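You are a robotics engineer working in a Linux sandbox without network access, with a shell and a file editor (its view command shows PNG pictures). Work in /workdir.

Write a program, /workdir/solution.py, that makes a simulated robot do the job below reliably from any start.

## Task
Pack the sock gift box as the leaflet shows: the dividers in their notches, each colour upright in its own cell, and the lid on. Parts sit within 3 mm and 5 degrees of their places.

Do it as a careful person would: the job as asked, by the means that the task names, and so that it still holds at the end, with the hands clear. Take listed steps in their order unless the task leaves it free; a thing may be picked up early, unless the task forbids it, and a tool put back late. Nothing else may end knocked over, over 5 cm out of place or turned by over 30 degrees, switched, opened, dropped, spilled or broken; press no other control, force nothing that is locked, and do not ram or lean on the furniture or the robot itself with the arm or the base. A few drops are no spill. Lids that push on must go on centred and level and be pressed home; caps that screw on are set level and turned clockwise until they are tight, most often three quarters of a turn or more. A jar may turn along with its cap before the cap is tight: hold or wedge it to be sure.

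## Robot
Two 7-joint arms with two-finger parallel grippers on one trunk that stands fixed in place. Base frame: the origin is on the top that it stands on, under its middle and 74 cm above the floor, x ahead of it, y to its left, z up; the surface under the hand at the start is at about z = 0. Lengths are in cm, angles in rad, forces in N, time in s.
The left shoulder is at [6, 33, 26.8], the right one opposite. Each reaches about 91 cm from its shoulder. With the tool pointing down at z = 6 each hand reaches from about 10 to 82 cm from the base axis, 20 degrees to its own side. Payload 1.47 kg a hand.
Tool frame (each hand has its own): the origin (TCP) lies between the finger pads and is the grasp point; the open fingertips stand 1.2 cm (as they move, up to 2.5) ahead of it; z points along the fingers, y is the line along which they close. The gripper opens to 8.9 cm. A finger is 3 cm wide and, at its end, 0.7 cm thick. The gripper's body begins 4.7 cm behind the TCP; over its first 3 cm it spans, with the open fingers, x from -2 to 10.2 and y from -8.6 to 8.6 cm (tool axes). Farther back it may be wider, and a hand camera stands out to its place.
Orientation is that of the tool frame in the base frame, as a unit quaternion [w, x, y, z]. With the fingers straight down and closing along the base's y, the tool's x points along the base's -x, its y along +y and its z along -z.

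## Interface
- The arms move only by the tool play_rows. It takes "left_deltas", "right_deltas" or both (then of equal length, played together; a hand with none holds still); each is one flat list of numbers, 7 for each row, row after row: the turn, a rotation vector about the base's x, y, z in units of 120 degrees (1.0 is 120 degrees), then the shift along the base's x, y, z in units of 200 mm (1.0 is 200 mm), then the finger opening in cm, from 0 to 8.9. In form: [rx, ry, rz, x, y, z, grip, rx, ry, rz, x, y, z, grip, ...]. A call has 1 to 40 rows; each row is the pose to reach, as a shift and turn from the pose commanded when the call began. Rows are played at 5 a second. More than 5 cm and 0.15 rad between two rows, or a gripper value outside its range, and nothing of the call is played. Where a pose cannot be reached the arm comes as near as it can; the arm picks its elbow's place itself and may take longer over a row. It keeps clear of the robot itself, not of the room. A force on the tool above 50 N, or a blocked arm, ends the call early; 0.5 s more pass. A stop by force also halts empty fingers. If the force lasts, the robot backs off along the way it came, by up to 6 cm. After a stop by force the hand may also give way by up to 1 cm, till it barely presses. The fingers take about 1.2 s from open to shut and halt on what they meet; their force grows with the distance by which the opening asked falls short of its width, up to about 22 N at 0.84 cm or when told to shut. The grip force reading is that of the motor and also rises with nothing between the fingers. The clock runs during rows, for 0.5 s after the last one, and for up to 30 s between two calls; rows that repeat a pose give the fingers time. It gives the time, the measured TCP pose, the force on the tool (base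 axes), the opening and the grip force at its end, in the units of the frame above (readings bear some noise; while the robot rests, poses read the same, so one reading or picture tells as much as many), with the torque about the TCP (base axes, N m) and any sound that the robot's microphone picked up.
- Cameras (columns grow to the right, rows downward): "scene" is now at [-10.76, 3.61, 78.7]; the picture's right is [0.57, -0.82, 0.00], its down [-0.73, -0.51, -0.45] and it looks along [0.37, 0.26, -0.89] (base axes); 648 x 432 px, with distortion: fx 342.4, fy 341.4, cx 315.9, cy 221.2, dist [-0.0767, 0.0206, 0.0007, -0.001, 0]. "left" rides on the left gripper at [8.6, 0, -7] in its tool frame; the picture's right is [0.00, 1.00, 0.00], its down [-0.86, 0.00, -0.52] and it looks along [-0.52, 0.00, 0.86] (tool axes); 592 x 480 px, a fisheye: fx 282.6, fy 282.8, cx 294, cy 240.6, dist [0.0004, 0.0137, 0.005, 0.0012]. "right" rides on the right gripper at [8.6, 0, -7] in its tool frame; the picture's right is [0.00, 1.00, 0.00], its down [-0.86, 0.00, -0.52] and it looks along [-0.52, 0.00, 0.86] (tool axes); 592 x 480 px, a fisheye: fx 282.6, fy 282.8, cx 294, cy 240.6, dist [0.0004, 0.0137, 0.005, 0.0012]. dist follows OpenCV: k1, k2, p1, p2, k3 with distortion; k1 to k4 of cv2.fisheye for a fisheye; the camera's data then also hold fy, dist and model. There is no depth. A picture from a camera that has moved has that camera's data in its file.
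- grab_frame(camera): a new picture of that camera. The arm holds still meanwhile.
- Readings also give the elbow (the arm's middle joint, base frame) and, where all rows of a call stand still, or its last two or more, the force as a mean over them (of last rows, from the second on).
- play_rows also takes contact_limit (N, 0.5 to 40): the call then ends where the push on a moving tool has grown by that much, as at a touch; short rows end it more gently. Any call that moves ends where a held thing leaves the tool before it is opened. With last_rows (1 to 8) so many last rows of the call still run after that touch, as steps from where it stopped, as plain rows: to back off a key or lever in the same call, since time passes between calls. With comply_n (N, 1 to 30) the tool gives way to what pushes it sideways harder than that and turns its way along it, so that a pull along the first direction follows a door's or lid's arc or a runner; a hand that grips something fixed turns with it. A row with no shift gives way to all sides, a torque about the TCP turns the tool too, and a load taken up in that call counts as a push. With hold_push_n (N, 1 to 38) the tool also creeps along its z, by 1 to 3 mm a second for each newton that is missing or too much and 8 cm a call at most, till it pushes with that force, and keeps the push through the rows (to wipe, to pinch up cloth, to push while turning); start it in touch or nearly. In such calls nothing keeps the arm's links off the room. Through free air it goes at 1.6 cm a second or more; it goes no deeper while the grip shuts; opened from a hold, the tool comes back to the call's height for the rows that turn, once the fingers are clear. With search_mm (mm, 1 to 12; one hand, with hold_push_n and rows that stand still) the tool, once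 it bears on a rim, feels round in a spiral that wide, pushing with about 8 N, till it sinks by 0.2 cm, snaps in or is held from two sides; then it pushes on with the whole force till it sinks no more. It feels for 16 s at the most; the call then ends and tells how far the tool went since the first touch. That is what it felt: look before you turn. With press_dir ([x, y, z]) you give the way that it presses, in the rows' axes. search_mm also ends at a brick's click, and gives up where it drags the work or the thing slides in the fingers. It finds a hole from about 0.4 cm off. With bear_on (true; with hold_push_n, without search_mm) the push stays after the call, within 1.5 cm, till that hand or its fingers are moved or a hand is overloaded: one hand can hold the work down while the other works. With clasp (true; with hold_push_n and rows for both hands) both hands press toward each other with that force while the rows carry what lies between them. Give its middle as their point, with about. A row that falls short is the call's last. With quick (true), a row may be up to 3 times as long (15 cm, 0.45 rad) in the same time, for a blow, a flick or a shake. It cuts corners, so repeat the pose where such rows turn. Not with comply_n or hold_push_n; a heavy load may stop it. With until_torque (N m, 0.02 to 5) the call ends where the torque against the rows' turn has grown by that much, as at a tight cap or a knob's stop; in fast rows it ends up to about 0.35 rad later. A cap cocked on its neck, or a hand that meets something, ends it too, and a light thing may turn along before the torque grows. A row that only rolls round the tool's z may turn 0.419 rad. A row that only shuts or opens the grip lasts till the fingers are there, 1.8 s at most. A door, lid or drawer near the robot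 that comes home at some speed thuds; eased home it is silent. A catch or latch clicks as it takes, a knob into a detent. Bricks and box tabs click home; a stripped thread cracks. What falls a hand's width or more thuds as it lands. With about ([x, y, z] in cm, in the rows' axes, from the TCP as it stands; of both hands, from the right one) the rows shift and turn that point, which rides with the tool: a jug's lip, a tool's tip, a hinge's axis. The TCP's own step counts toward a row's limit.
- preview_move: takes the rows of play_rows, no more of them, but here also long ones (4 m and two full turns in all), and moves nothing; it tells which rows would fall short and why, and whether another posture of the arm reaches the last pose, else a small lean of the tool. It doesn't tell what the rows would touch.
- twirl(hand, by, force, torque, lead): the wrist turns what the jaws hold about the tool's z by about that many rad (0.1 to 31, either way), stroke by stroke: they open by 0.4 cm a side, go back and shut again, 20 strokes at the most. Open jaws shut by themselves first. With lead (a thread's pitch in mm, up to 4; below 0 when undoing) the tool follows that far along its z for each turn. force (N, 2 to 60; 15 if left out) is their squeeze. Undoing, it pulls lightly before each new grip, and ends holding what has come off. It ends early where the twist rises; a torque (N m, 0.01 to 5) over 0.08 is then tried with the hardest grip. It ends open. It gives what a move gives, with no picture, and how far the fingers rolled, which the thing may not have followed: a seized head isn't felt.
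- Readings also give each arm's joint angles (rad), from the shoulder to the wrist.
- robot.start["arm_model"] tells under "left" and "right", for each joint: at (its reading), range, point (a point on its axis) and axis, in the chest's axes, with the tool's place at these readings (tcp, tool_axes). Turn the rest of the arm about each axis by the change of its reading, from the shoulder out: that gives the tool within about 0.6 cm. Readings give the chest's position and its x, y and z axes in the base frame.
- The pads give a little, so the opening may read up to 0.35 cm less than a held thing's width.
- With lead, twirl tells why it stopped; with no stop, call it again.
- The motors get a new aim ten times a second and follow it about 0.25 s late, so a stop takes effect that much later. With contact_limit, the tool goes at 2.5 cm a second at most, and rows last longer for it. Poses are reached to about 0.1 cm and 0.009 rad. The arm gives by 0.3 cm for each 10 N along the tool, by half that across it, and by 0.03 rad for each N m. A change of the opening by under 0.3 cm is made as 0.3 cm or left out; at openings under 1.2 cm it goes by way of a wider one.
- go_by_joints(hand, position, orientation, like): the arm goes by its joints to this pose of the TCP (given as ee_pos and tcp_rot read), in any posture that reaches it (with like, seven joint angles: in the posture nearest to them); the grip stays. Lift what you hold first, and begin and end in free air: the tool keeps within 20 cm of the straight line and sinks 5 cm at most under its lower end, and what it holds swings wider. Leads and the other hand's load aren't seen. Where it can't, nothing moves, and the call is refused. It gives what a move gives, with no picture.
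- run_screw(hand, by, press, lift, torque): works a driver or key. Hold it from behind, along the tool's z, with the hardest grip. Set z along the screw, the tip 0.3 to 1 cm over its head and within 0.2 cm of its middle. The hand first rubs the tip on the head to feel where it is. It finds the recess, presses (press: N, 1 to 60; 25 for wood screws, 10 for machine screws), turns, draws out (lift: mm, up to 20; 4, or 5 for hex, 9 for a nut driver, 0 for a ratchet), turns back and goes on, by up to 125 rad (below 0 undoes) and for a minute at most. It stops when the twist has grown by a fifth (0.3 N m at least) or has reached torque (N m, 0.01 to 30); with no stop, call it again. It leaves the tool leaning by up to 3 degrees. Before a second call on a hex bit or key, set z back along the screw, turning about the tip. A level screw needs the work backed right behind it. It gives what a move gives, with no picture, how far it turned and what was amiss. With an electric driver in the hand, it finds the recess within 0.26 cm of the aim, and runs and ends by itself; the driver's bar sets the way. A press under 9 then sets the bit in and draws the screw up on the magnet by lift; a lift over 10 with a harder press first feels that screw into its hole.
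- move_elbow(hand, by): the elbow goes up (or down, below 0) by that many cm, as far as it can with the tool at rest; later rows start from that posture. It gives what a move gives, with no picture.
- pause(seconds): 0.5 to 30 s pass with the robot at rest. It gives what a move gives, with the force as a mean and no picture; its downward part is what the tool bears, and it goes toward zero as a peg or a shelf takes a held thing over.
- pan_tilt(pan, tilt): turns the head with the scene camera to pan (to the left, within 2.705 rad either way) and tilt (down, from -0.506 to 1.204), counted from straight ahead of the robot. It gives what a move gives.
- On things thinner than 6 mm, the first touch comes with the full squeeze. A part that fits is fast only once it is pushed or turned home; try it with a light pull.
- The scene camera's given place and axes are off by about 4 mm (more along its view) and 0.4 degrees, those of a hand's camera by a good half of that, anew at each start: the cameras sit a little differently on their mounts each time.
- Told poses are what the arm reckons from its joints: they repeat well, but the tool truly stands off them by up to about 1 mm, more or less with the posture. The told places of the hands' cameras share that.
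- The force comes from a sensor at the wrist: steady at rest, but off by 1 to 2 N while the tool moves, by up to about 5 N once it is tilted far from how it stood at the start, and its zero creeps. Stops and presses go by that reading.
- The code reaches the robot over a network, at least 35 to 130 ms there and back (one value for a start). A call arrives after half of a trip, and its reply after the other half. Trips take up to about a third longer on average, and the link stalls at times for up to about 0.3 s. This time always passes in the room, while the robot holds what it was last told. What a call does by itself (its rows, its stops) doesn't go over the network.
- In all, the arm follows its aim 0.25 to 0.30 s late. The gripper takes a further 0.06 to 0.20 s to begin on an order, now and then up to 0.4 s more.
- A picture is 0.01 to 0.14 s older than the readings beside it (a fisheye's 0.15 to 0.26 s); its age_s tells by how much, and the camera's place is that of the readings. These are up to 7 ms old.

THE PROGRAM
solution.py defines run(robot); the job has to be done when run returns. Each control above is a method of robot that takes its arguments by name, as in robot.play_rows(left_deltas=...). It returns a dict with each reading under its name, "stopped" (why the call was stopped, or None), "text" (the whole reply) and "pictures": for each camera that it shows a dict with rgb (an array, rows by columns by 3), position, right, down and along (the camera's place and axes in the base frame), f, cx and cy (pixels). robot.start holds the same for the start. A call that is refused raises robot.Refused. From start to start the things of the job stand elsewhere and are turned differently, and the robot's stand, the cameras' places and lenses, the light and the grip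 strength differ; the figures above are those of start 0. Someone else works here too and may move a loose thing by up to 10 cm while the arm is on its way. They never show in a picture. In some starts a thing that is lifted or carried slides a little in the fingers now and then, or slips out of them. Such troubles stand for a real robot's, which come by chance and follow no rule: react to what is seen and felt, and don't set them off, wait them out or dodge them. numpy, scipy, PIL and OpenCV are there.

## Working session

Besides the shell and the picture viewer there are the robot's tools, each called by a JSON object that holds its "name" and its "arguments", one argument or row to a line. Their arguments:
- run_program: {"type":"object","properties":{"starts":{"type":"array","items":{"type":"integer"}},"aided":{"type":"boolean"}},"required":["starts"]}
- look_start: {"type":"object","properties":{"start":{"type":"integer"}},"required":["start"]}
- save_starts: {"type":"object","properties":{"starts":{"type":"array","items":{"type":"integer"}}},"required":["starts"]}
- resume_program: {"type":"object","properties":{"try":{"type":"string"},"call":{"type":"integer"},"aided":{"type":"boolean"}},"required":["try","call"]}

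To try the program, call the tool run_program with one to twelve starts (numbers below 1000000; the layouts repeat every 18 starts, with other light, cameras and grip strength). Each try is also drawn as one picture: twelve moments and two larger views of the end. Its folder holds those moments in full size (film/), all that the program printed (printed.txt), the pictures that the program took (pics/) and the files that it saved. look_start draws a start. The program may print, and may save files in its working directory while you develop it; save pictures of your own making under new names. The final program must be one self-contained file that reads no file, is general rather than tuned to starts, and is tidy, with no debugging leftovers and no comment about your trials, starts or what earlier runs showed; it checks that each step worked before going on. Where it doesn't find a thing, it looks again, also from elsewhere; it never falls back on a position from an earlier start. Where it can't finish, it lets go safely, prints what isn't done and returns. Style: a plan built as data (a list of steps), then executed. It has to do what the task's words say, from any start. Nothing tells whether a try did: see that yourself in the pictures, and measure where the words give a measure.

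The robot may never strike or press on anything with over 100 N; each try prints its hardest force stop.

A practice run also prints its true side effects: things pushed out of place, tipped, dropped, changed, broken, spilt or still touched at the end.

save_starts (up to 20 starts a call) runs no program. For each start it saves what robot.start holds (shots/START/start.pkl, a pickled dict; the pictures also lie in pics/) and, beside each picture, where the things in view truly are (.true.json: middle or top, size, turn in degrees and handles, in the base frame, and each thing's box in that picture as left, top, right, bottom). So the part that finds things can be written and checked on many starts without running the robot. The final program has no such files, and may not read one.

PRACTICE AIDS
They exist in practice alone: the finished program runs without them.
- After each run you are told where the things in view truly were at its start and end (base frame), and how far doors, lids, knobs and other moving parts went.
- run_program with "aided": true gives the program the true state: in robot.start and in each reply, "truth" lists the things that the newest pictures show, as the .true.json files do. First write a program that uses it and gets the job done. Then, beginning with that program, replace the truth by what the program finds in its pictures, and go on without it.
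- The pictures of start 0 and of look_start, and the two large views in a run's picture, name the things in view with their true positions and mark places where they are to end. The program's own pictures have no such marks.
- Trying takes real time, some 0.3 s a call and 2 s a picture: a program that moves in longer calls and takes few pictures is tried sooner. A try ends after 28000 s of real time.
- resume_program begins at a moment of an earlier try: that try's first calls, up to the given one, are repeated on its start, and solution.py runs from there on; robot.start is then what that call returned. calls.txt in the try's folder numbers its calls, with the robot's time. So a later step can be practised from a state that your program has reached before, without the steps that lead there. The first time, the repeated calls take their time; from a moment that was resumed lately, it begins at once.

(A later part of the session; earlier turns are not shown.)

View /workdir/out/ml.png

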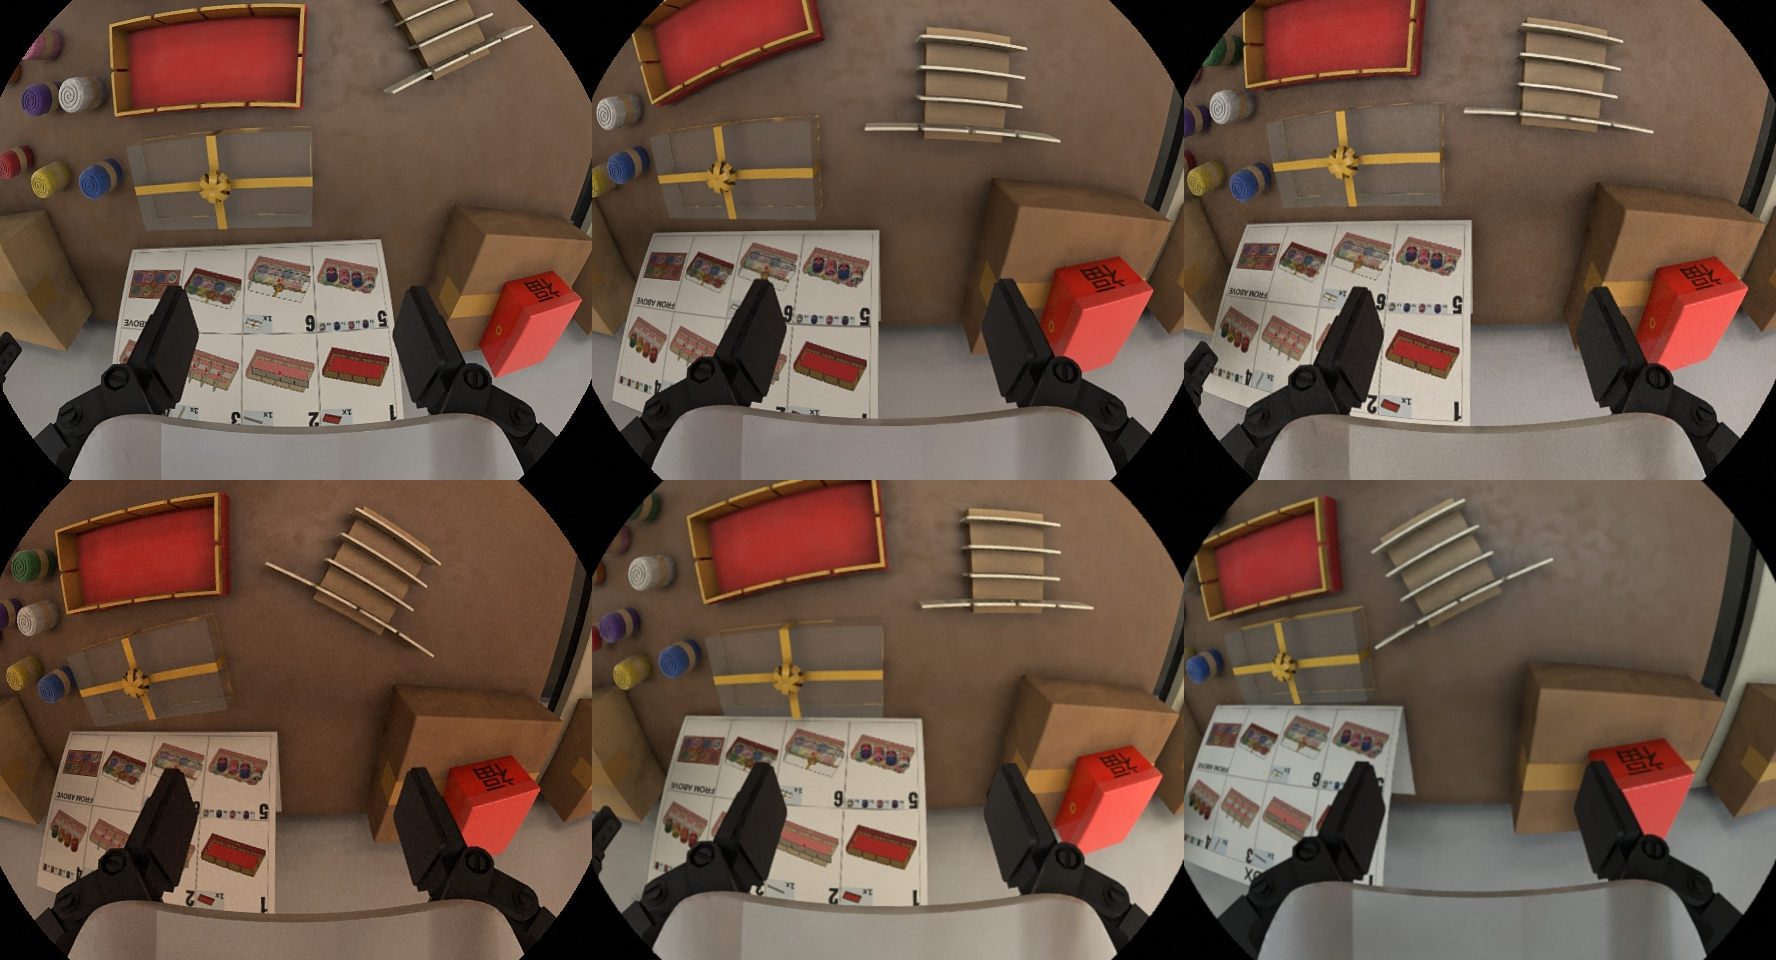

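View /workdir/out/z.png

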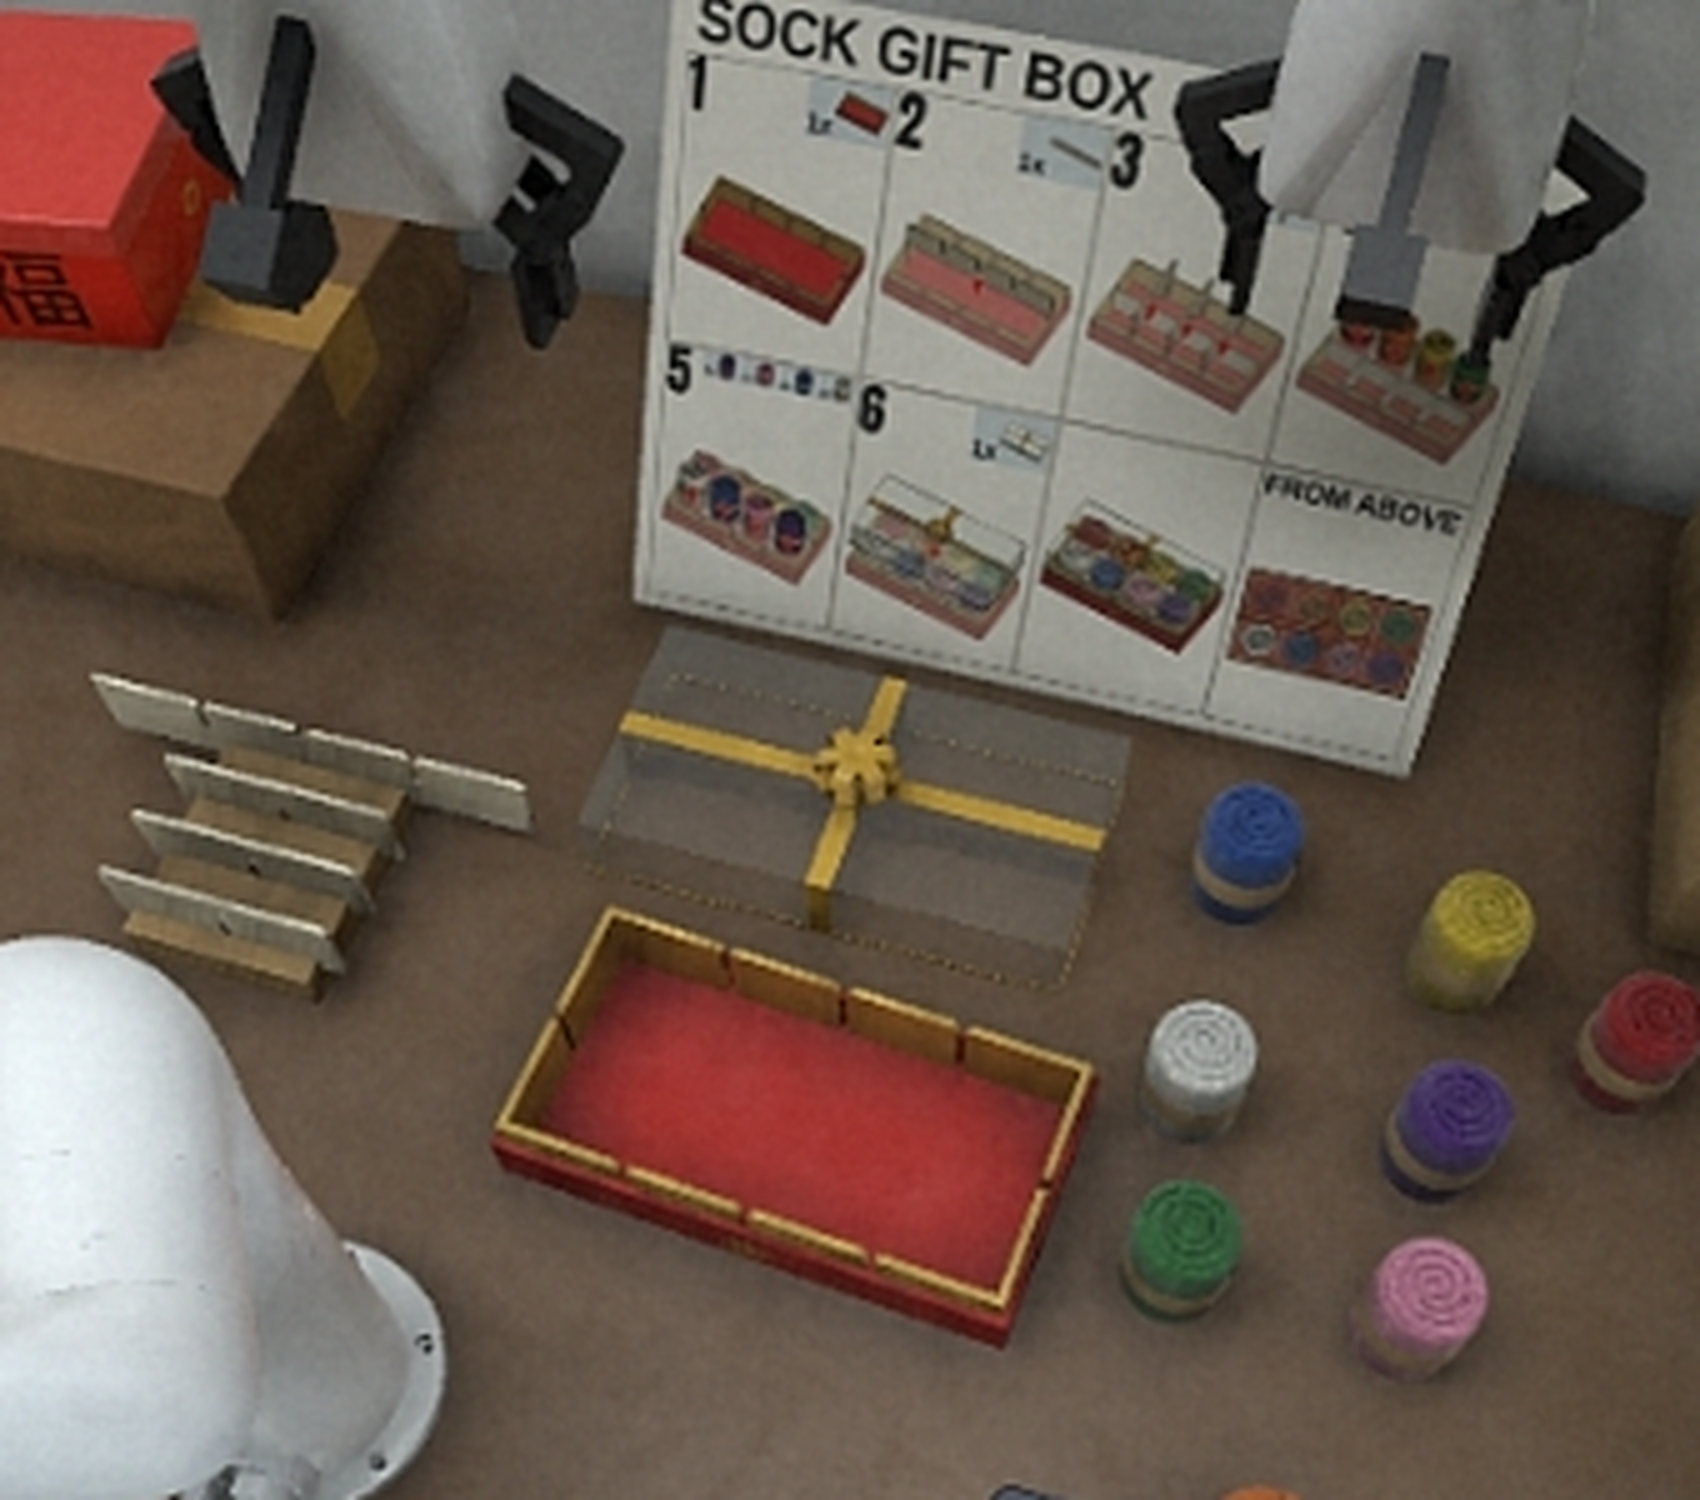

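{"name": "look_start", "arguments": {
  "start": 3
}}

```text
time: 0.0
left_ee_pos: [40.95, 34.41, 29.89]
left_tcp_rot: [0.001, -0.002, 1.0, -0.001]
left_contact_force: [0.0, 0.0, 0.0]
left_moment: [0.0, 0.0, 0.0]
left_grip_width: 8.89
left_finger_force: 0.0
left_joint angles: [0.998, -0.688, -0.777, 2.236, -0.464, 1.447, -2.728]
left_elbow: [0.62, 48.19, 51.79]
right_ee_pos: [53.06, 0.03, 26.99]
right_tcp_rot: [0.001, 0.001, 1.0, 0.0]
right_contact_force: [0.0, 0.0, 0.0]
right_moment: [0.0, 0.0, 0.0]
right_grip_width: 8.89
right_finger_force: 0.1
right_joint angles: [0.309, 0.363, 0.379, 1.477, -0.138, 1.326, -2.442]
right_elbow: [19.71, -26.58, 52.5]
chest position: [0.01, 0.01, 26.79]
chest axes: [[1.0, -0.0002, 0.0], [0.0002, 1.0, 0.0], [0.0, 0.0, 1.0]]
head pan, tilt: [0.281, 1.134]
pictures: runs/002_start3/pics/000_scene.png, runs/002_start3/pics/000_right.png, runs/002_start3/pics/000_left.png
```

View /workdir/runs/002_start3/pics/000_scene.png

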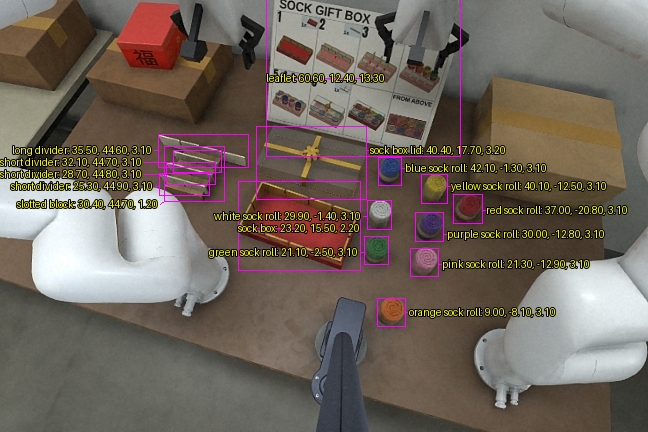

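```bash
cd /workdir; cat > dev/geo.py <<'E'
import numpy as np, cv2, json, pickle
def proj(cam,P):
    P=np.asarray(P,float); d=P-np.array(cam['position'])
    x=d@np.array(cam['right']); y=d@np.array(cam['down']); z=d@np.array(cam['along'])
    k=cam['dist']
    if cam['model']=='fisheye':
        r=np.hypot(x,y); th=np.arctan2(r,z); t2=th*th
        td=th*(1+t2*(k[0]+t2*(k[1]+t2*(k[2]+t2*k[3]))))
        s=td/np.maximum(r,1e-9); u,v=x*s,y*s
    else:
        a,b=x/z,y/z; r2=a*a+b*b; s=1+r2*(k[0]+r2*(k[1]+r2*k[4]))
        u=a*s+2*k[2]*a*b+k[3]*(r2+2*a*a); v=b*s+k[2]*(r2+2*b*b)+2*k[3]*a*b
    return np.stack([cam['f']*u+cam['cx'],cam['fy']*v+cam['cy']],-1)
def rect(cam,o,eu,ev,w,h,res):
    u,v=np.meshgrid((np.arange(int(w/res))+.5)*res-w/2,(np.arange(int(h/res))+.5)*res-h/2)
    P=np.array(o)+u[...,None]*np.array(eu)+v[...,None]*np.array(ev)
    m=proj(cam,P).astype(np.float32)
    return cv2.remap(cam['rgb'],m[...,0],m[...,1],cv2.INTER_CUBIC)
def load(path):
    from PIL import Image
    c=json.load(open(path[:-4]+'.json')); c['rgb']=np.array(Image.open(path).convert('RGB')); return c
E
cat > dev/m.py <<'E'
from geo import *
from PIL import Image
W=Image.new('RGB',(6*330,3*260))
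for s in range(18):
    T={}
    for c in ['scene','left','right']:
        for x in json.load(open(f'shots/{s}/pics/000_{c}.true.json'))['things']: T[x['name']]=x
    st=pickle.load(open(f'shots/{s}/start.pkl','rb'))
    b=T['sock box']['centre']
    cy=T['leaflet']['centre'][1] if 'leaflet' in T else b[1]
    im=rect(st['pictures']['scene'],[55,cy-6,6],[0,-1,0],[-.34,0,-.94],33,26,0.1)
    W.paste(Image.fromarray(im),(s%6*330,s//6*260))
print({k:v for k,v in st['pictures']['left'].items() if k!='rgb'})
W.save('out/z.png')
E
python3 dev/m.py; ls runs runs/*
```

```text
{'position': array([31.87, 49.79, 37.25]), 'right': array([-0.0014,  1.    , -0.0013]), 'down': array([0.8565, 0.0019, 0.5161]), 'along': array([ 5.161e-01, -5.000e-04, -8.565e-01]), 'f': 282.6, 'cx': 294.0, 'cy': 240.6, 'fy': 282.8, 'dist': array([0.0004, 0.0137, 0.005 , 0.0012]), 'model': 'fisheye', 'age_s': 0.247}
runs:
002_start3

runs/002_start3:
pics
```

View /workdir/out/z.png

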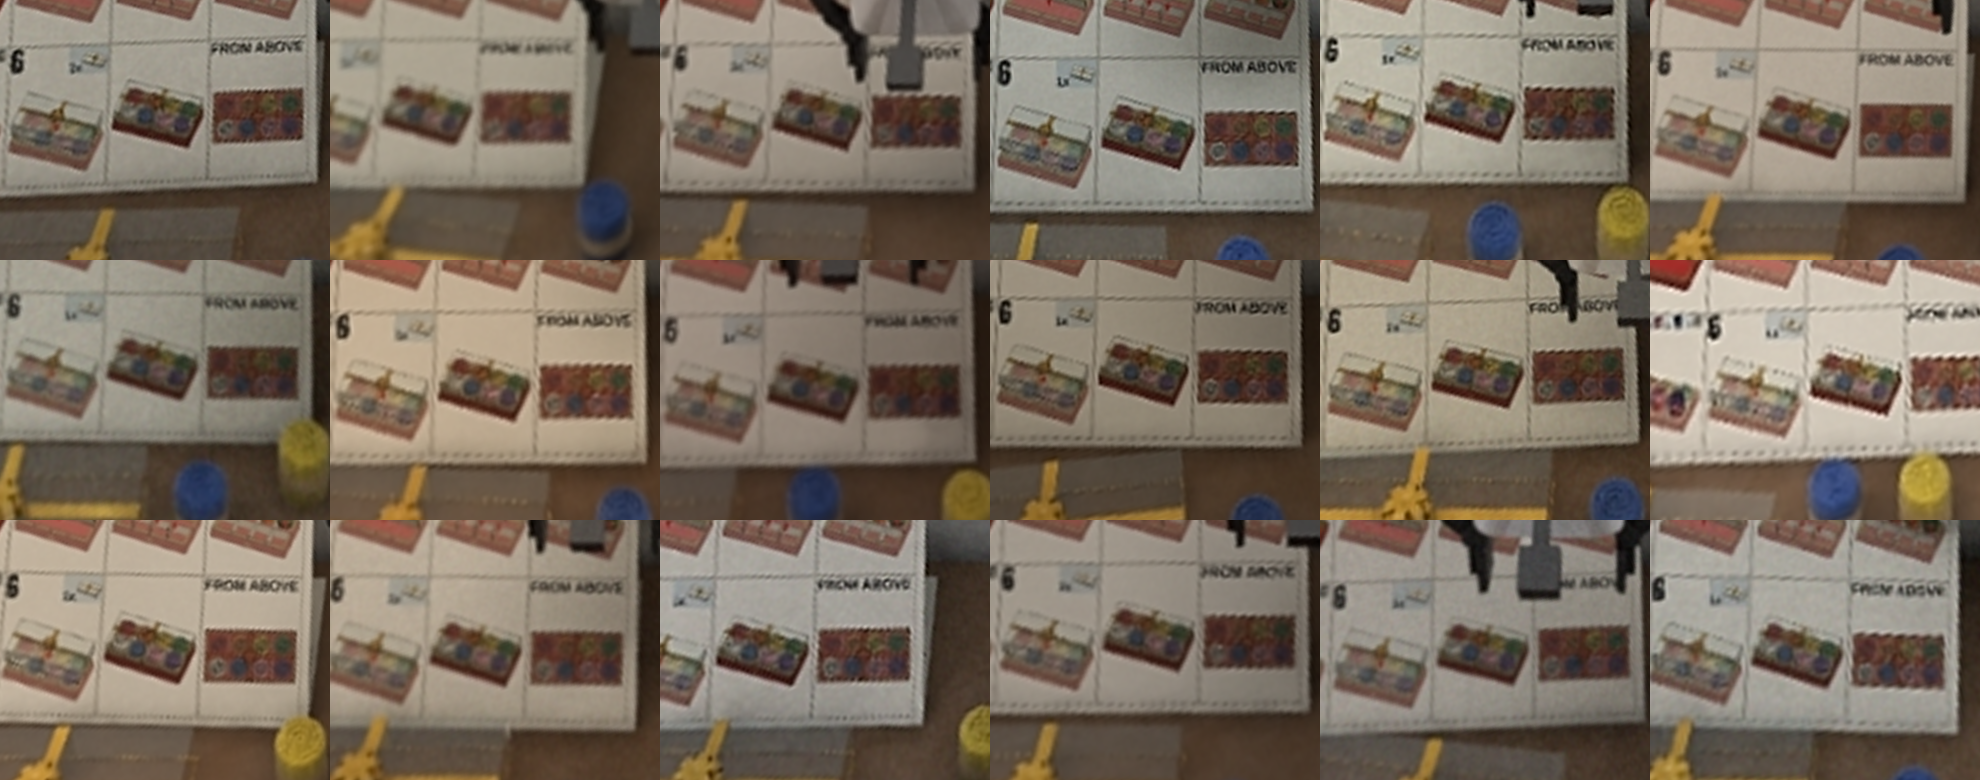

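```bash
cd /workdir; cat > dev/kin.py <<'E'
import numpy as np, pickle
from scipy.spatial.transform import Rotation as Rot
class Arm:
    def __init__(s,m,chest):
        s.at=np.array(m['at']); s.rng=np.array(m['range']); s.pt=np.array(m['point'])+chest; s.ax=np.array(m['axis']); s.ax/=np.linalg.norm(s.ax,axis=1)[:,None]
        s.tcp=np.array(m['tcp'])+chest; s.R=np.array(m['tool_axes']).T
    def fk(s,q):
        R=np.eye(3); t=np.zeros(3); P=[];A=[]
        for i in range(7):
            p=R@s.pt[i]+t; a=R@s.ax[i]; P.append(p);A.append(a)
            Ri=Rot.from_rotvec(a*(q[i]-s.at[i])).as_matrix()
            R=Ri@R; t=Ri@(t-p)+p
        return R@s.tcp+t, R@s.R, np.array(P), np.array(A)
    def ik(s,p,R,q,n=100):
        q=np.array(q,float)
        for _ in range(n):
            p0,R0,P,A=s.fk(q)
            e=np.r_[p-p0,20*Rot.from_matrix(R@R0.T).as_rotvec()]
            if np.linalg.norm(e)<.01: break
            J=np.vstack([np.cross(A,p0-P).T,20*A.T])
            dq=J.T@np.linalg.solve(J@J.T+np.eye(6)*1.0,e)
            dq*=min(1,.3/np.abs(dq).max())
            q=np.clip(q+dq,s.rng[:,0],s.rng[:,1])
        return q,np.linalg.norm(e)
def down(yaw):
    return Rot.from_euler('z',yaw).as_matrix()@np.diag([-1.,1,-1])
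E
cat > dev/m.py <<'E'
from kin import *
np.set_printoptions(precision=2,suppress=True,linewidth=200)
st=pickle.load(open('shots/0/start.pkl','rb'))
for h in ['left','right']:
    a=Arm(st['arm_model'][h],np.array(st['chest position']))
    p,R,P,A=a.fk(np.zeros(7)); print(p,R,P,A,sep='\n')
a=Arm(st['arm_model']['left'],np.array(st['chest position']))
for s in range(18):
    s_=pickle.load(open(f'shots/{s}/start.pkl','rb')); print(s,np.array(s_['left_joint angles']),np.array(s_['right_joint angles']))
for r in [12,14,16,18,20,22,25,30,40,60,70,72,74,76]:
  for z in [5,15]:
    q,e=a.ik(np.array([6+r,33,z]),down(0),[0,-.3,0,1,0,1.3,3.0],300)
    print(r,z,q,round(e,2),a.fk(q)[2][3])
E
python3 dev/m.py
```

```text
[ -4.11  33.   115.04]
[[-1.  0. -0.]
 [-0. -1.  0.]
 [-0.  0.  1.]]
[[  6.    32.99  26.8 ]
 [  6.    32.99  26.8 ]
 [  6.    32.99  56.1 ]
 [ 11.25  32.99  56.1 ]
 [  3.49  32.99  90.35]
 [  3.49  32.99  90.35]
 [ -4.11  32.99 100.06]]
[[ 0.  0. -1.]
 [-0.  1.  0.]
 [ 0.  0. -1.]
 [-0.  1. -0.]
 [ 0. -0. -1.]
 [-0.  1. -0.]
 [ 0. -0. -1.]]
[ -4.1  -33.02 115.03]
[[-1. -0. -0.]
 [ 0. -1.  0.]
 [-0.  0.  1.]]
[[  6.   -33.01  26.8 ]
 [  6.   -33.01  26.8 ]
 [  5.99 -33.01  56.1 ]
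 [ 11.25 -33.01  56.1 ]
 [  3.5  -33.01  90.36]
 [  3.5  -33.01  90.36]
 [ -4.09 -33.02 100.05]]
[[ 0.  0.  1.]
 [ 0.  1.  0.]
 [ 0. -0.  1.]
 [ 0.  1. -0.]
 [ 0.  0.  1.]
 [ 0.  1.  0.]
 [-0.  0.  1.]]
0 [-0.58 -0.55  0.26  2.31  0.13  1.37  2.75] [ 0.56  0.33  0.19  1.49 -0.07  1.32 -2.38]
1 [-1.51 -0.27 -0.03  2.04 -0.01  1.37  1.6 ] [ 0.74  0.32  0.07  1.51 -0.02  1.31 -2.33]
2 [-0.58 -0.34  0.18  2.21  0.06  1.27  2.71] [ 0.74  0.33  0.07  1.56 -0.03  1.25 -2.32]
3 [ 1.   -0.69 -0.78  2.24 -0.46  1.45 -2.73] [ 0.31  0.36  0.38  1.48 -0.14  1.33 -2.44]
4 [-1.41 -0.26 -0.04  2.16 -0.01  1.24  1.71] [ 0.52  0.15  0.18  1.66 -0.03  1.34 -2.44]
5 [-1.52 -0.26 -0.03  1.96 -0.01  1.45  1.6 ] [ 0.78  0.06  0.07  1.62 -0.01  1.45 -2.29]
6 [-1.44 -0.26 -0.05  1.96 -0.01  1.45  1.66] [ 0.44  0.3   0.29  1.51 -0.09  1.35 -2.4 ]
7 [-1.46 -0.26 -0.03  2.19 -0.01  1.21  1.66] [ 0.2   0.34  0.47  1.56 -0.16  1.29 -2.45]
8 [-1.5  -0.27 -0.04  2.03 -0.01  1.38  1.6 ] [ 0.72  0.33  0.11  1.42 -0.04  1.4  -2.31]
9 [-0.68 -0.57  0.31  2.31  0.17  1.38  2.69] [ 0.62  0.17  0.09  1.49 -0.02  1.48 -2.43]
10 [-1.16 -0.27 -0.02  2.14 -0.01  1.27  1.96] [ 0.5   0.19  0.23  1.76 -0.04  1.2  -2.4 ]
11 [-1.53 -0.25 -0.02  2.2  -0.01  1.19  1.59] [ 1.83 -0.76 -1.51  1.93 -0.78  1.35 -2.58]
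12 [-1.55 -0.25  0.    2.2   0.    1.19  1.59] [ 0.58  0.2   0.16  1.65 -0.03  1.29 -2.4 ]
13 [-0.55 -0.51  0.25  2.28  0.12  1.35  2.78] [ 0.66  0.4   0.11  1.4  -0.04  1.35 -2.36]
14 [-0.8  -0.57  0.24  2.18  0.13  1.51  2.54] [ 0.54  0.18  0.19  1.47 -0.03  1.49 -2.42]
15 [-1.52 -0.26 -0.03  1.95 -0.01  1.45  1.6 ] [ 0.51  0.16  0.2   1.69 -0.03  1.3  -2.42]
16 [-1.51 -0.27 -0.03  2.05 -0.01  1.36  1.6 ] [ 0.82  0.12  0.07  1.6  -0.01  1.42 -2.25]
17 [-0.78 -0.34  0.27  2.16  0.09  1.31  2.6 ] [ 0.14  0.44  0.53  1.44 -0.23  1.32 -2.45]
12 5 [ 0.16 -2.02  0.49  3.16  0.41  1.9   3.05] 12.95 [-22.39  35.16  18.11]
12 15 [-0.09 -1.62  0.08  3.15  0.08  1.61  3.05] 0.01 [-23.39  30.03  30.51]
14 5 [ 0.24 -2.02  0.88  3.16  0.77  1.84  3.05] 14.65 [-21.97  35.68  16.96]
14 15 [-0.09 -1.45  0.09  3.12  0.09  1.47  3.05] 0.01 [-22.35  30.01  35.39]
16 5 [-0.56 -1.45  1.2   3.16  1.21  1.42  2.5 ] 3.77 [-15.94  13.58  32.09]
16 15 [-0.09 -1.29  0.1   3.09  0.1   1.35  3.05] 0.01 [-20.61  30.03  39.81]
18 5 [-0.29 -0.88  0.59  3.16  0.63  0.81  2.79] 4.02 [-12.11  24.57  48.88]
18 15 [-0.1  -1.15  0.1   3.05  0.1   1.24  3.05] 0.01 [-18.4   30.08  43.61]
20 5 [-0.11 -0.66  0.19  3.16  0.2   0.62  3.02] 1.27 [-7.65 30.51 53.14]
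20 15 [-0.1  -1.01  0.11  3.01  0.1   1.15  3.05] 0.01 [-15.9   30.15  46.77]
22 5 [-0.09 -0.53  0.14  3.11  0.14  0.56  3.05] 0.01 [-4.17 31.27 54.73]
22 15 [-0.11 -0.89  0.12  2.96  0.1   1.07  3.05] 0.01 [-13.28  30.22  49.32]
25 5 [-0.13 -0.38  0.17  3.01  0.13  0.51  3.05] 0.01 [ 0.13 31.32 55.94]
25 15 [-0.13 -0.73  0.13  2.88  0.11  0.99  3.05] 0.01 [-9.33 30.32 52.18]
30 5 [-0.27 -0.19  0.3   2.85  0.12  0.48  3.05] 0.01 [ 5.8  31.32 56.52]
30 15 [-0.18 -0.5   0.18  2.74  0.11  0.9   3.05] 0.01 [-3.1  30.43 55.03]
40 5 [ 0.5   0.13 -0.49  2.5   0.12  0.53  3.05] 0.02 [14.43 31.18 55.29]
40 15 [-0.59 -0.15  0.59  2.42  0.11  0.85  3.05] 0.04 [ 7.61 30.57 56.43]
60 5 [ 0.14  0.65 -0.17  1.66  0.14  0.84  3.05] 0.01 [27.86 30.76 46.89]
60 15 [ 0.2   0.52 -0.25  1.58  0.14  1.06  3.05] 0.01 [24.83 30.51 49.73]
70 5 [ 0.11  1.06 -0.22  0.95  0.21  1.15  3.05] 0.01 [34.03 31.01 36.63]
70 15 [ 0.12  1.   -0.29  0.78  0.25  1.39  3.05] 0.01 [33.35 31.21 38.42]
72 5 [ 0.1   1.24 -0.31  0.62  0.31  1.31  3.05] 0.01 [35.36 31.65 31.51]
72 15 [ 0.02  1.26 -0.18  0.29  0.17  1.59  3.05] 1.12 [35.48 33.2  30.94]
74 5 [ 0.03  1.31 -0.11  0.48  0.11  1.34  3.05] 2.08 [35.66 32.77 29.36]
74 15 [ 0.03  1.09 -0.09  0.61  0.08  1.41  3.05] 2.6 [34.4  32.61 35.73]
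76 5 [ 0.01  1.38 -0.06  0.35  0.06  1.36  3.05] 3.21 [35.77 32.96 27.11]
76 15 [ 0.02  1.14 -0.06  0.52  0.05  1.43  3.05] 4.14 [34.84 32.84 34.17]
```

```bash
cd /workdir; cat > dev/m.py <<'E'
from kin import *
np.set_printoptions(precision=2,suppress=True,linewidth=200)
st=pickle.load(open('shots/0/start.pkl','rb'))
a=Arm(st['arm_model']['left'],np.array(st['chest position']))
rng=np.random.default_rng(0)
for r,z in [(12,6),(15,6),(18,6),(18,20),(25,6),(35,6),(45,15),(60,7)]:
    S=[]
    for k in range(60):
        q0=rng.uniform(a.rng[:,0],a.rng[:,1])
        q,e=a.ik(np.array([6+r,33,z]),down(np.pi/2),q0,60)
        if e<.05:
            P=a.fk(q)[2]
            if P[3][2]>25 and P[2][2]>25: S.append((np.degrees(np.arctan2(P[5][1]-P[6][1],P[5][0]-P[6][0])),q,P[3]-[6,33,0]))
    print(r,z)
    for s in sorted(S,key=lambda s:s[0])[::2]: print('  ',round(s[0]),s[1],s[2])
E
python3 dev/m.py
```

```text
12 6
   -96 [ 1.68 -1.28 -1.14  3.14  2.01 -1.28 -3.04] [ 7.68 26.73 37.39]
   -85 [ 1.53 -0.98 -1.01  3.1   2.15 -1.01  3.05] [ 3.5  22.98 45.39]
   29 [ 2.48  0.4  -2.68  2.96 -2.82 -0.57  1.06] [-4.02 -6.15 55.65]
15 6
   -68 [ 1.42 -0.66 -1.03  2.95  2.29 -0.77  2.75] [ 2.02 16.26 51.65]
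   -18 [ 0.56 -0.25 -0.45  2.85  2.93 -0.53  1.88] [-1.04  3.36 56.36]
   42 [-1.08 -0.39  0.82  2.88 -2.62 -0.6   0.84] [-0.31 -8.69 55.27]
   86 [ 1.51  1.03 -1.97  3.01 -2.04 -1.08  0.07] [  6.29 -23.69  43.71]
18 6
   -135 [ 2.34  1.56 -1.87  3.13  1.27  1.57 -2.36] [-16.68 -24.6   28.62]
   9 [-0.49 -0.13  0.44  2.74 -3.03 -0.52  1.42] [ 1.83 -1.57 56.47]
   34 [ 1.94  0.28 -2.13  2.77 -2.69 -0.57  0.97] [ 2.22 -6.68 55.73]
   82 [-1.69 -0.98  1.27  2.91 -2.01 -1.07  0.14] [  7.72 -22.77  44.36]
   141 [-2.48  1.26  2.04  3.15 -1.1   1.25 -0.89] [-18.49  20.41  38.09]
18 20
   -164 [-0.35 -1.2   0.27  2.9   0.26  1.43 -1.86] [-23.42 -10.05  42.2 ]
   -19 [ 0.58 -0.5  -0.39  2.56  2.93 -1.06  1.9 ] [-7.08  6.98 54.86]
   -8 [-2.9   0.45  2.97  2.55  3.05 -1.04  1.71] [-7.69  2.83 55.42]
   31 [-0.87 -0.58  0.56  2.57 -2.81 -1.1   1.03] [ -5.85 -11.25  53.74]
   88 [-1.85 -1.36  0.83  2.71 -2.33 -1.66  0.04] [ 11.35 -25.82  36.37]
   127 [-2.01  1.61  2.45  2.83 -0.72  1.85 -0.64] [-9.47 28.07 29.68]
   134 [-2.17  1.49  2.5   2.85 -0.65  1.73 -0.78] [-13.69  25.62  33.27]
   149 [ 0.67 -1.31 -0.49  2.88 -0.48  1.54 -1.03] [-19.81  18.71  38.78]
   175 [-3.03  1.16  3.05  2.91 -0.08  1.39 -1.48] [-24.58   3.1   43.31]
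25 6
   -177 [ 3.05  0.43 -3.03  3.01  0.09  0.56 -1.63] [-7.28 -1.24 55.64]
   -137 [ 2.14  0.9  -1.91  2.92  1.08  0.99 -2.32] [ -7.65 -21.13  46.33]
   -127 [ 1.97  1.44 -1.76  2.88  1.35  1.5  -2.49] [ -6.45 -28.68  31.55]
   -85 [-1.22  1.55  1.71  2.7   1.71 -1.61  3.05] [14.86 25.74 28.21]
   27 [-2.   -0.23  1.85  2.52 -2.74 -0.6   1.09] [ 7.98 -5.38 54.97]
   85 [-1.93 -1.6   1.42  2.7  -1.69 -1.66  0.09] [ 15.06 -25.69  26.76]
   85 [-1.93 -1.6   1.42  2.7  -1.69 -1.66  0.09] [ 15.06 -25.69  26.76]
   127 [ 1.18 -1.49 -1.38  2.88 -1.37  1.54 -0.64] [-6.24 28.91 30.11]
   157 [-2.56  0.52  2.4   2.98 -0.59  0.65 -1.17] [-7.38  9.1  54.16]
35 6
   -176 [-0.65 -0.08  0.67  2.67  0.09  0.53 -1.64] [ 3.45 -1.46 56.33]
   -175 [-0.75 -0.08  0.77  2.67  0.12  0.53 -1.66] [ 3.45 -1.79 56.32]
   -126 [ 1.61  1.43 -1.67  2.55  1.41  1.51 -2.51] [  3.98 -29.15  31.44]
   -5 [-0.13  0.36  0.16  2.11  3.05 -0.68  1.66] [15.06  1.08 52.45]
   70 [ 1.06  1.38 -1.61  2.28 -1.74 -1.47  0.35] [ 18.71 -22.4   32.7 ]
   127 [ 1.52 -1.34 -1.48  2.55 -1.36  1.42 -0.65] [ 3.71 28.61 34.1 ]
   141 [-1.69  0.64  1.61  2.6  -0.94  0.83 -0.89] [ 3.15 17.8  50.45]
   160 [-1.82  0.26  1.75  2.66 -0.48  0.59 -1.22] [ 3.38  7.7  55.35]
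   178 [-2.7   0.07  2.69  2.67 -0.06  0.53 -1.53] [ 3.45  0.89 56.36]
45 15
   -179 [-2.8  -0.04  2.79  2.24  0.02  0.87 -1.58] [ 6.25 -0.36 55.9 ]
   -179 [ 0.39  0.04 -0.39  2.24  0.02  0.87 -1.58] [ 6.25 -0.4  55.9 ]
   -147 [ 1.43  0.69 -1.6   2.19  0.78  1.12 -2.14] [  7.72 -17.59  49.55]
   -131 [ 1.31  1.39 -1.83  2.13  1.28  1.69 -2.43] [ 12.23 -26.32  33.47]
   -49 [ 2.33 -1.13 -1.61  1.69  2.01 -1.49  2.43] [22.09 15.6  39.23]
   -24 [-0.54  0.64  0.84  1.6   2.63 -1.13  1.99] [19.44  7.2  48.16]
   4 [ 0.11  0.52 -0.15  1.57 -3.05 -1.06  1.5 ] [18.97 -1.2  49.72]
   53 [ 0.81  1.32 -1.69  1.71 -1.84 -1.65  0.64] [ 23.29 -16.74  34.81]
   54 [ 0.8   1.32 -1.7   1.71 -1.84 -1.66  0.64] [ 23.33 -16.75  34.66]
   130 [ 1.85 -1.46 -1.28  2.12 -1.32  1.75 -0.7 ] [12.83 26.42 31.62]
   150 [ 1.7  -0.62 -1.56  2.19 -0.72  1.08 -1.04] [ 7.44 16.11 50.7 ]
   175 [ 1.97 -0.09 -1.96  2.24 -0.11  0.87 -1.49] [ 6.27  2.31 55.81]
   179 [ 2.82 -0.04 -2.82  2.24 -0.01  0.87 -1.56] [ 6.25  0.31 55.9 ]
60 7
   -178 [ 0.07  0.62 -0.09  1.65  0.06  0.87 -1.61] [21.16 -1.07 47.71]
   -154 [-2.43 -0.87  2.2   1.61  0.78  1.07 -2.02] [ 21.35 -12.73  43.2 ]
   142 [ 2.26 -1.61 -1.41  1.56 -1.61  1.73 -0.91] [22.56 19.41 26.47]
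   145 [ 2.26 -1.22 -1.79  1.57 -1.21  1.37 -0.96] [21.76 18.14 35.93]
   147 [ 2.31 -1.08 -1.93  1.58 -1.06  1.25 -1.  ] [21.57 16.55 38.92]
   157 [ 2.5  -0.81 -2.31  1.62 -0.68  1.02 -1.17] [21.29 11.15 44.36]
   172 [ 2.89 -0.64 -2.84  1.65 -0.23  0.89 -1.43] [21.17  3.8  47.38]
```

```bash
cd /workdir; cat > dev/lib0.py <<'E'
import numpy as np, pickle, json
from scipy.spatial.transform import Rotation as Rot
np.set_printoptions(precision=3,suppress=True,linewidth=200)
def down(yaw,tilt=0):
    return Rot.from_euler('z',yaw,degrees=True)*Rot.from_euler('y',-tilt,degrees=True)*Rot.from_matrix(np.diag([-1.,1,-1]))
class B:
    def __init__(s,robot):
        s.r=robot; s.st=dict(robot.start); s.g={h:s.st[h+'_grip_width'] for h in('left','right')}; s.n=0; s.log=[]
    def up(s,rep):
        s.st.update(rep); s.log.append({k:v for k,v in rep.items() if k!='pictures'}); return rep
    def pose(s,h):
        return np.array(s.st[h+'_ee_pos'],float), Rot.from_quat(s.st[h+'_tcp_rot'],scalar_first=True)
    def rows(s,h,p,R,g,step=3.,astep=.12,hold=0):
        p0,R0=s.pose(h); d=np.array(p)-p0; w=(R*R0.inv()).as_rotvec()
        n=int(max(1,np.ceil(np.linalg.norm(d)/step),np.ceil(np.linalg.norm(w)/astep)))
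        return [float(x) for i in list(range(1,n+1))+[n]*hold for x in [*(w*i/n/np.radians(120)),*(d*i/n/20),g]]
    def move(s,h,p=None,R=None,g=None,step=3.,astep=.12,hold=0,**kw):
        p0,R0=s.pose(h); p=p0 if p is None else np.array(p,float); R=R0 if R is None else R
        if g is not None: s.g[h]=g
        rep=s.up(s.r.play_rows(**{h+'_deltas':s.rows(h,p,R,s.g[h],step,astep,hold)},**kw))
        p1,R1=s.pose(h)
        print(h,'t',rep['time'],'to',p,'err',p1-p,np.degrees((R1*R.inv()).as_rotvec()),'q',np.array(rep[h+'_joint angles']),'F',rep[h+'_contact_force'],'w',rep[h+'_grip_width'],rep[h+'_finger_force'],rep['stopped'],list(rep.get('pictures',{})))
        return rep
    def preview(s,h,p,R):
        rep=s.r.preview_move(**{h+'_deltas':s.rows(h,p,R,s.g[h])}); print('preview',p,rep['text']); return rep
    def joints(s,h,p,R,like):
        try:
            rep=s.up(s.r.go_by_joints(hand=h,position=[float(x) for x in p],orientation=[float(x) for x in R.as_quat(scalar_first=True)],like=[float(x) for x in like])); print(rep['text']); return rep
        except s.r.Refused as e: print('REFUSED',e)
    def pic(s,c):
        rep=s.r.grab_frame(camera=c); s.up(rep); return rep
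E
cat dev/lib0.py > solution.py; cat >> solution.py <<'E'
def run(robot):
    b=B(robot)
    print(robot.start.get('truth'))
    print(b.move('right',[40,10,28],down(0))['text'])
    r=b.pic('right'); print(r.keys(), r['text'])
    b.move('right',[44,16,22],down(20,25)); b.pic('right')
    b.move('right',[42,22,22],down(20,45)); b.pic('right')
    b.move('right',[35,-5,30],down(0))
    b.joints('left',[33,31,22],down(0),[0,0,0,2.4,2.8,-.9,0])
    b.pic('left'); b.pic('scene')
    for p in ([24.7,30,22],[24.7,30,6],[21.8,32,7],[19,36,7]):
        for yaw in (0,90,-90):
            b.preview('left',p,down(yaw))
    b.move('left',[27,30,18],down(0)); b.pic('left')
    b.move('left',[25,30,14],down(-45)); b.pic('left')
    b.move('left',[25,30,14],down(-90)); b.pic('left'); b.pic('scene')
    b.move('left',[25,30,9],down(-92),g=0.3); b.pic('left'); b.pic('scene')
    b.move('left',[25,36,9],down(-92),g=8.9); b.pic('left')
    b.move('left',[25,30,18],down(0))
    b.move('left',[25,30,14],down(88)); b.pic('left'); b.pic('scene')
    b.move('left',[25,36,9],down(88)); b.pic('left')
    b.move('left',[40,31,16],down(0)); b.pic('left')
    b.move('left',[44,31,12],down(0)); b.pic('left')
    b.move('left',[22,60,16],down(33)); b.pic('left')
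    b.move('left',[22,62,10],down(33)); b.pic('left')
    b.move('left',[20,60,14],down(123)); b.pic('left')
    pickle.dump(b.log,open('log.pkl','wb'))
E
```

```text
(no output)
```

{"name": "run_program", "arguments": {
  "starts": [0],
  "aided": true
}}

```text
start 0: the program ran to its end; ended at 41 s after 50 calls; force stops 0; side effects: none; picture: runs/003_start0/film.png
truly, at the start (base frame, cm): sock box middle [24.7, 30.0, 2.2], turned -92.0 degrees; long divider middle [22.4, 62.0, 3.1], turned -57.0 degrees; short divider middle [13.9, 56.4, 3.1], turned -57.0 degrees; short divider middle [16.7, 58.3, 3.1], turned -57.0 degrees; short divider middle [19.6, 60.1, 3.1], turned -57.0 degrees; red sock roll middle [33.8, -7.6, 3.1], turned -63.0 degrees; orange sock roll middle [18.1, -6.3, 3.1], turned -25.0 degrees; yellow sock roll middle [38.0, 1.1, 3.1], turned 19.0 degrees; green sock roll middle [11.6, 21.7, 3.1], turned 77.0 degrees; white sock roll middle [26.2, 11.9, 3.1], turned 93.0 degrees; blue sock roll middle [39.0, 12.3, 3.1], turned 144.0 degrees; pink sock roll middle [16.8, 4.1, 3.1], turned 166.0 degrees; purple sock roll middle [25.2, 3.9, 3.1], turned -109.0 degrees; sock box lid middle [40.7, 31.1, 3.2], turned -89.0 degrees; leaflet middle [61.7, 34.1, 13.3], turned -87.0 degrees; taped stock carton middle [58.0, -21.0, 6.5], turned -88.0 degrees
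truly, at the end (base frame, cm): sock box middle [24.7, 30.0, 2.2], turned -92.0 degrees; long divider middle [22.4, 62.0, 3.1], turned -57.0 degrees; short divider middle [13.9, 56.4, 3.1], turned -57.0 degrees; short divider middle [16.7, 58.3, 3.1], turned -57.0 degrees; short divider middle [19.6, 60.1, 3.1], turned -57.0 degrees; red sock roll middle [33.8, -7.6, 3.1], turned -63.0 degrees; orange sock roll middle [18.1, -6.3, 3.1], turned -25.0 degrees; yellow sock roll middle [38.0, 1.1, 3.1], turned 19.0 degrees; green sock roll middle [11.6, 21.7, 3.1], turned 77.0 degrees; white sock roll middle [26.2, 11.9, 3.1], turned 93.0 degrees; blue sock roll middle [39.0, 12.3, 3.1], turned 144.0 degrees; pink sock roll middle [16.8, 4.1, 3.1], turned 166.0 degrees; purple sock roll middle [25.2, 3.9, 3.1], turned -109.0 degrees; sock box lid middle [40.7, 31.1, 3.2], turned -89.0 degrees; slotted block middle [18.1, 59.2, 1.2], turned -57.0 degrees; taped stock carton middle [58.0, -21.0, 6.5], turned -88.0 degrees
 would fall short: row 13, 14 (row 13: the arm would meet the robot's body; short by 1.4 cm and 0.105 rad; no clear posture reaches the last pose from here)
preview [19, 36, 7] left hand would fall short: row 12, 13, 14 (row 12: the arm would meet the robot's body; short by 1.1 cm and 0.087 rad; no clear posture reaches the last pose from here)
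left t 13.7 to [27. 30. 18.] err [0.06 0.01 0.  ] [ 0.    -0.229 -0.229] q [ 0.59  -0.323 -0.354  2.494  3.005 -0.955  0.328] F [-0.1, 0.1, 0.0] w 8.89 0.1 None []
left t 15.7 to [25. 30. 14.] err [-0.03 -0.03  0.  ] [ 0.343  0.23  -0.028] q [ 0.785 -0.344 -0.489  2.621  2.923 -0.843 -0.318] F [0.0, 0.1, 0.2] w 8.89 0.0 None []
left t 17.7 to [25. 30. 14.] err [-0.03  0.02 -0.02] [-0.     0.324 -0.081] q [ 1.011 -0.403 -0.66   2.632  2.824 -0.864 -0.972] F [-0.1, -0.2, 0.1] w 8.89 0.1 None []
left t 19.4 to [25. 30.  9.] err [ 0.01 -0.05 -0.01] [-0.085 -0.242  0.055] q [ 1.066 -0.264 -0.768  2.69   2.845 -0.661 -1.052] F [0.0, -0.1, 0.1] w 0.31 0.1 None []
left t 20.8 to [25. 36.  9.] err [-0.07  0.08  0.02] [-0.242  0.085 -0.107] q [ 0.972 -0.344 -0.935  2.702  2.714 -0.696 -1.204] F [0.2, 0.3, 0.4] w 7.75 0.0 None []
left t 24.3 to [25. 30. 18.] err [ 0.11 -0.01  0.08] [0.    0.    0.344] q [ 0.529 -0.386 -0.278  2.55   3.016 -0.969  0.347] F [0.1, -0.2, 0.5] w 8.89 0.1 None []
left t 27.5 to [25. 30. 14.] err [ 0.02 -0.03 -0.04] [-0.159  0.165 -0.107] q [ 0.4   -0.298 -0.199  2.615  3.068 -0.824  1.792] F [0.1, 0.0, 0.3] w 8.89 0.0 None []
left t 28.8 to [25. 36.  9.] err [-0.08  0.05 -0.09] [-0.08   0.082  0.055] q [ 0.318 -0.19  -0.417  2.679  3.014 -0.641  1.546] F [0.3, 0.1, 0.0] w 8.89 0.1 None []
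left t 32.0 to [40. 31. 16.] err [ 0.02 -0.03  0.04] [0.    0.115 0.   ] q [ 2.073 -0.49  -1.709  2.103  2.573 -1.045  0.658] F [-0.7, 0.3, -0.3] w 8.89 0.0 None []
left t 33.1 to [44. 31. 12.] err [ 0.06 -0.03 -0.05] [0.    0.    0.115] q [ 2.3   -0.641 -1.911  2.     2.426 -1.03   0.735] F [0.1, 0.0, 0.4] w 8.89 0.1 None []
left t 36.3 to [22. 60. 16.] err [-0.04  0.04  0.1 ] [-0.342 -0.46  -0.26 ] q [ 0.801 -0.546 -1.499  2.218  2.515 -1.058  0.225] F [-0.2, -0.3, 0.4] w 8.89 0.0 None []
left t 37.5 to [22. 62. 10.] err [ 0.01 -0.04  0.03] [0.265 0.317 0.245] q [ 1.009 -0.6   -1.756  2.239  2.375 -0.941  0.312] F [-0.1, 0.2, 0.5] w 8.89 0.0 None []
left t 41.0 to [20. 60. 14.] err [-0.01  0.01 -0.01] [-0.    -0.    -0.386] q [ 0.791 -0.298 -1.695  2.25   2.756 -0.89   1.478] F [0.1, 0.0, 0.2] w 8.89 0.0 None []
```

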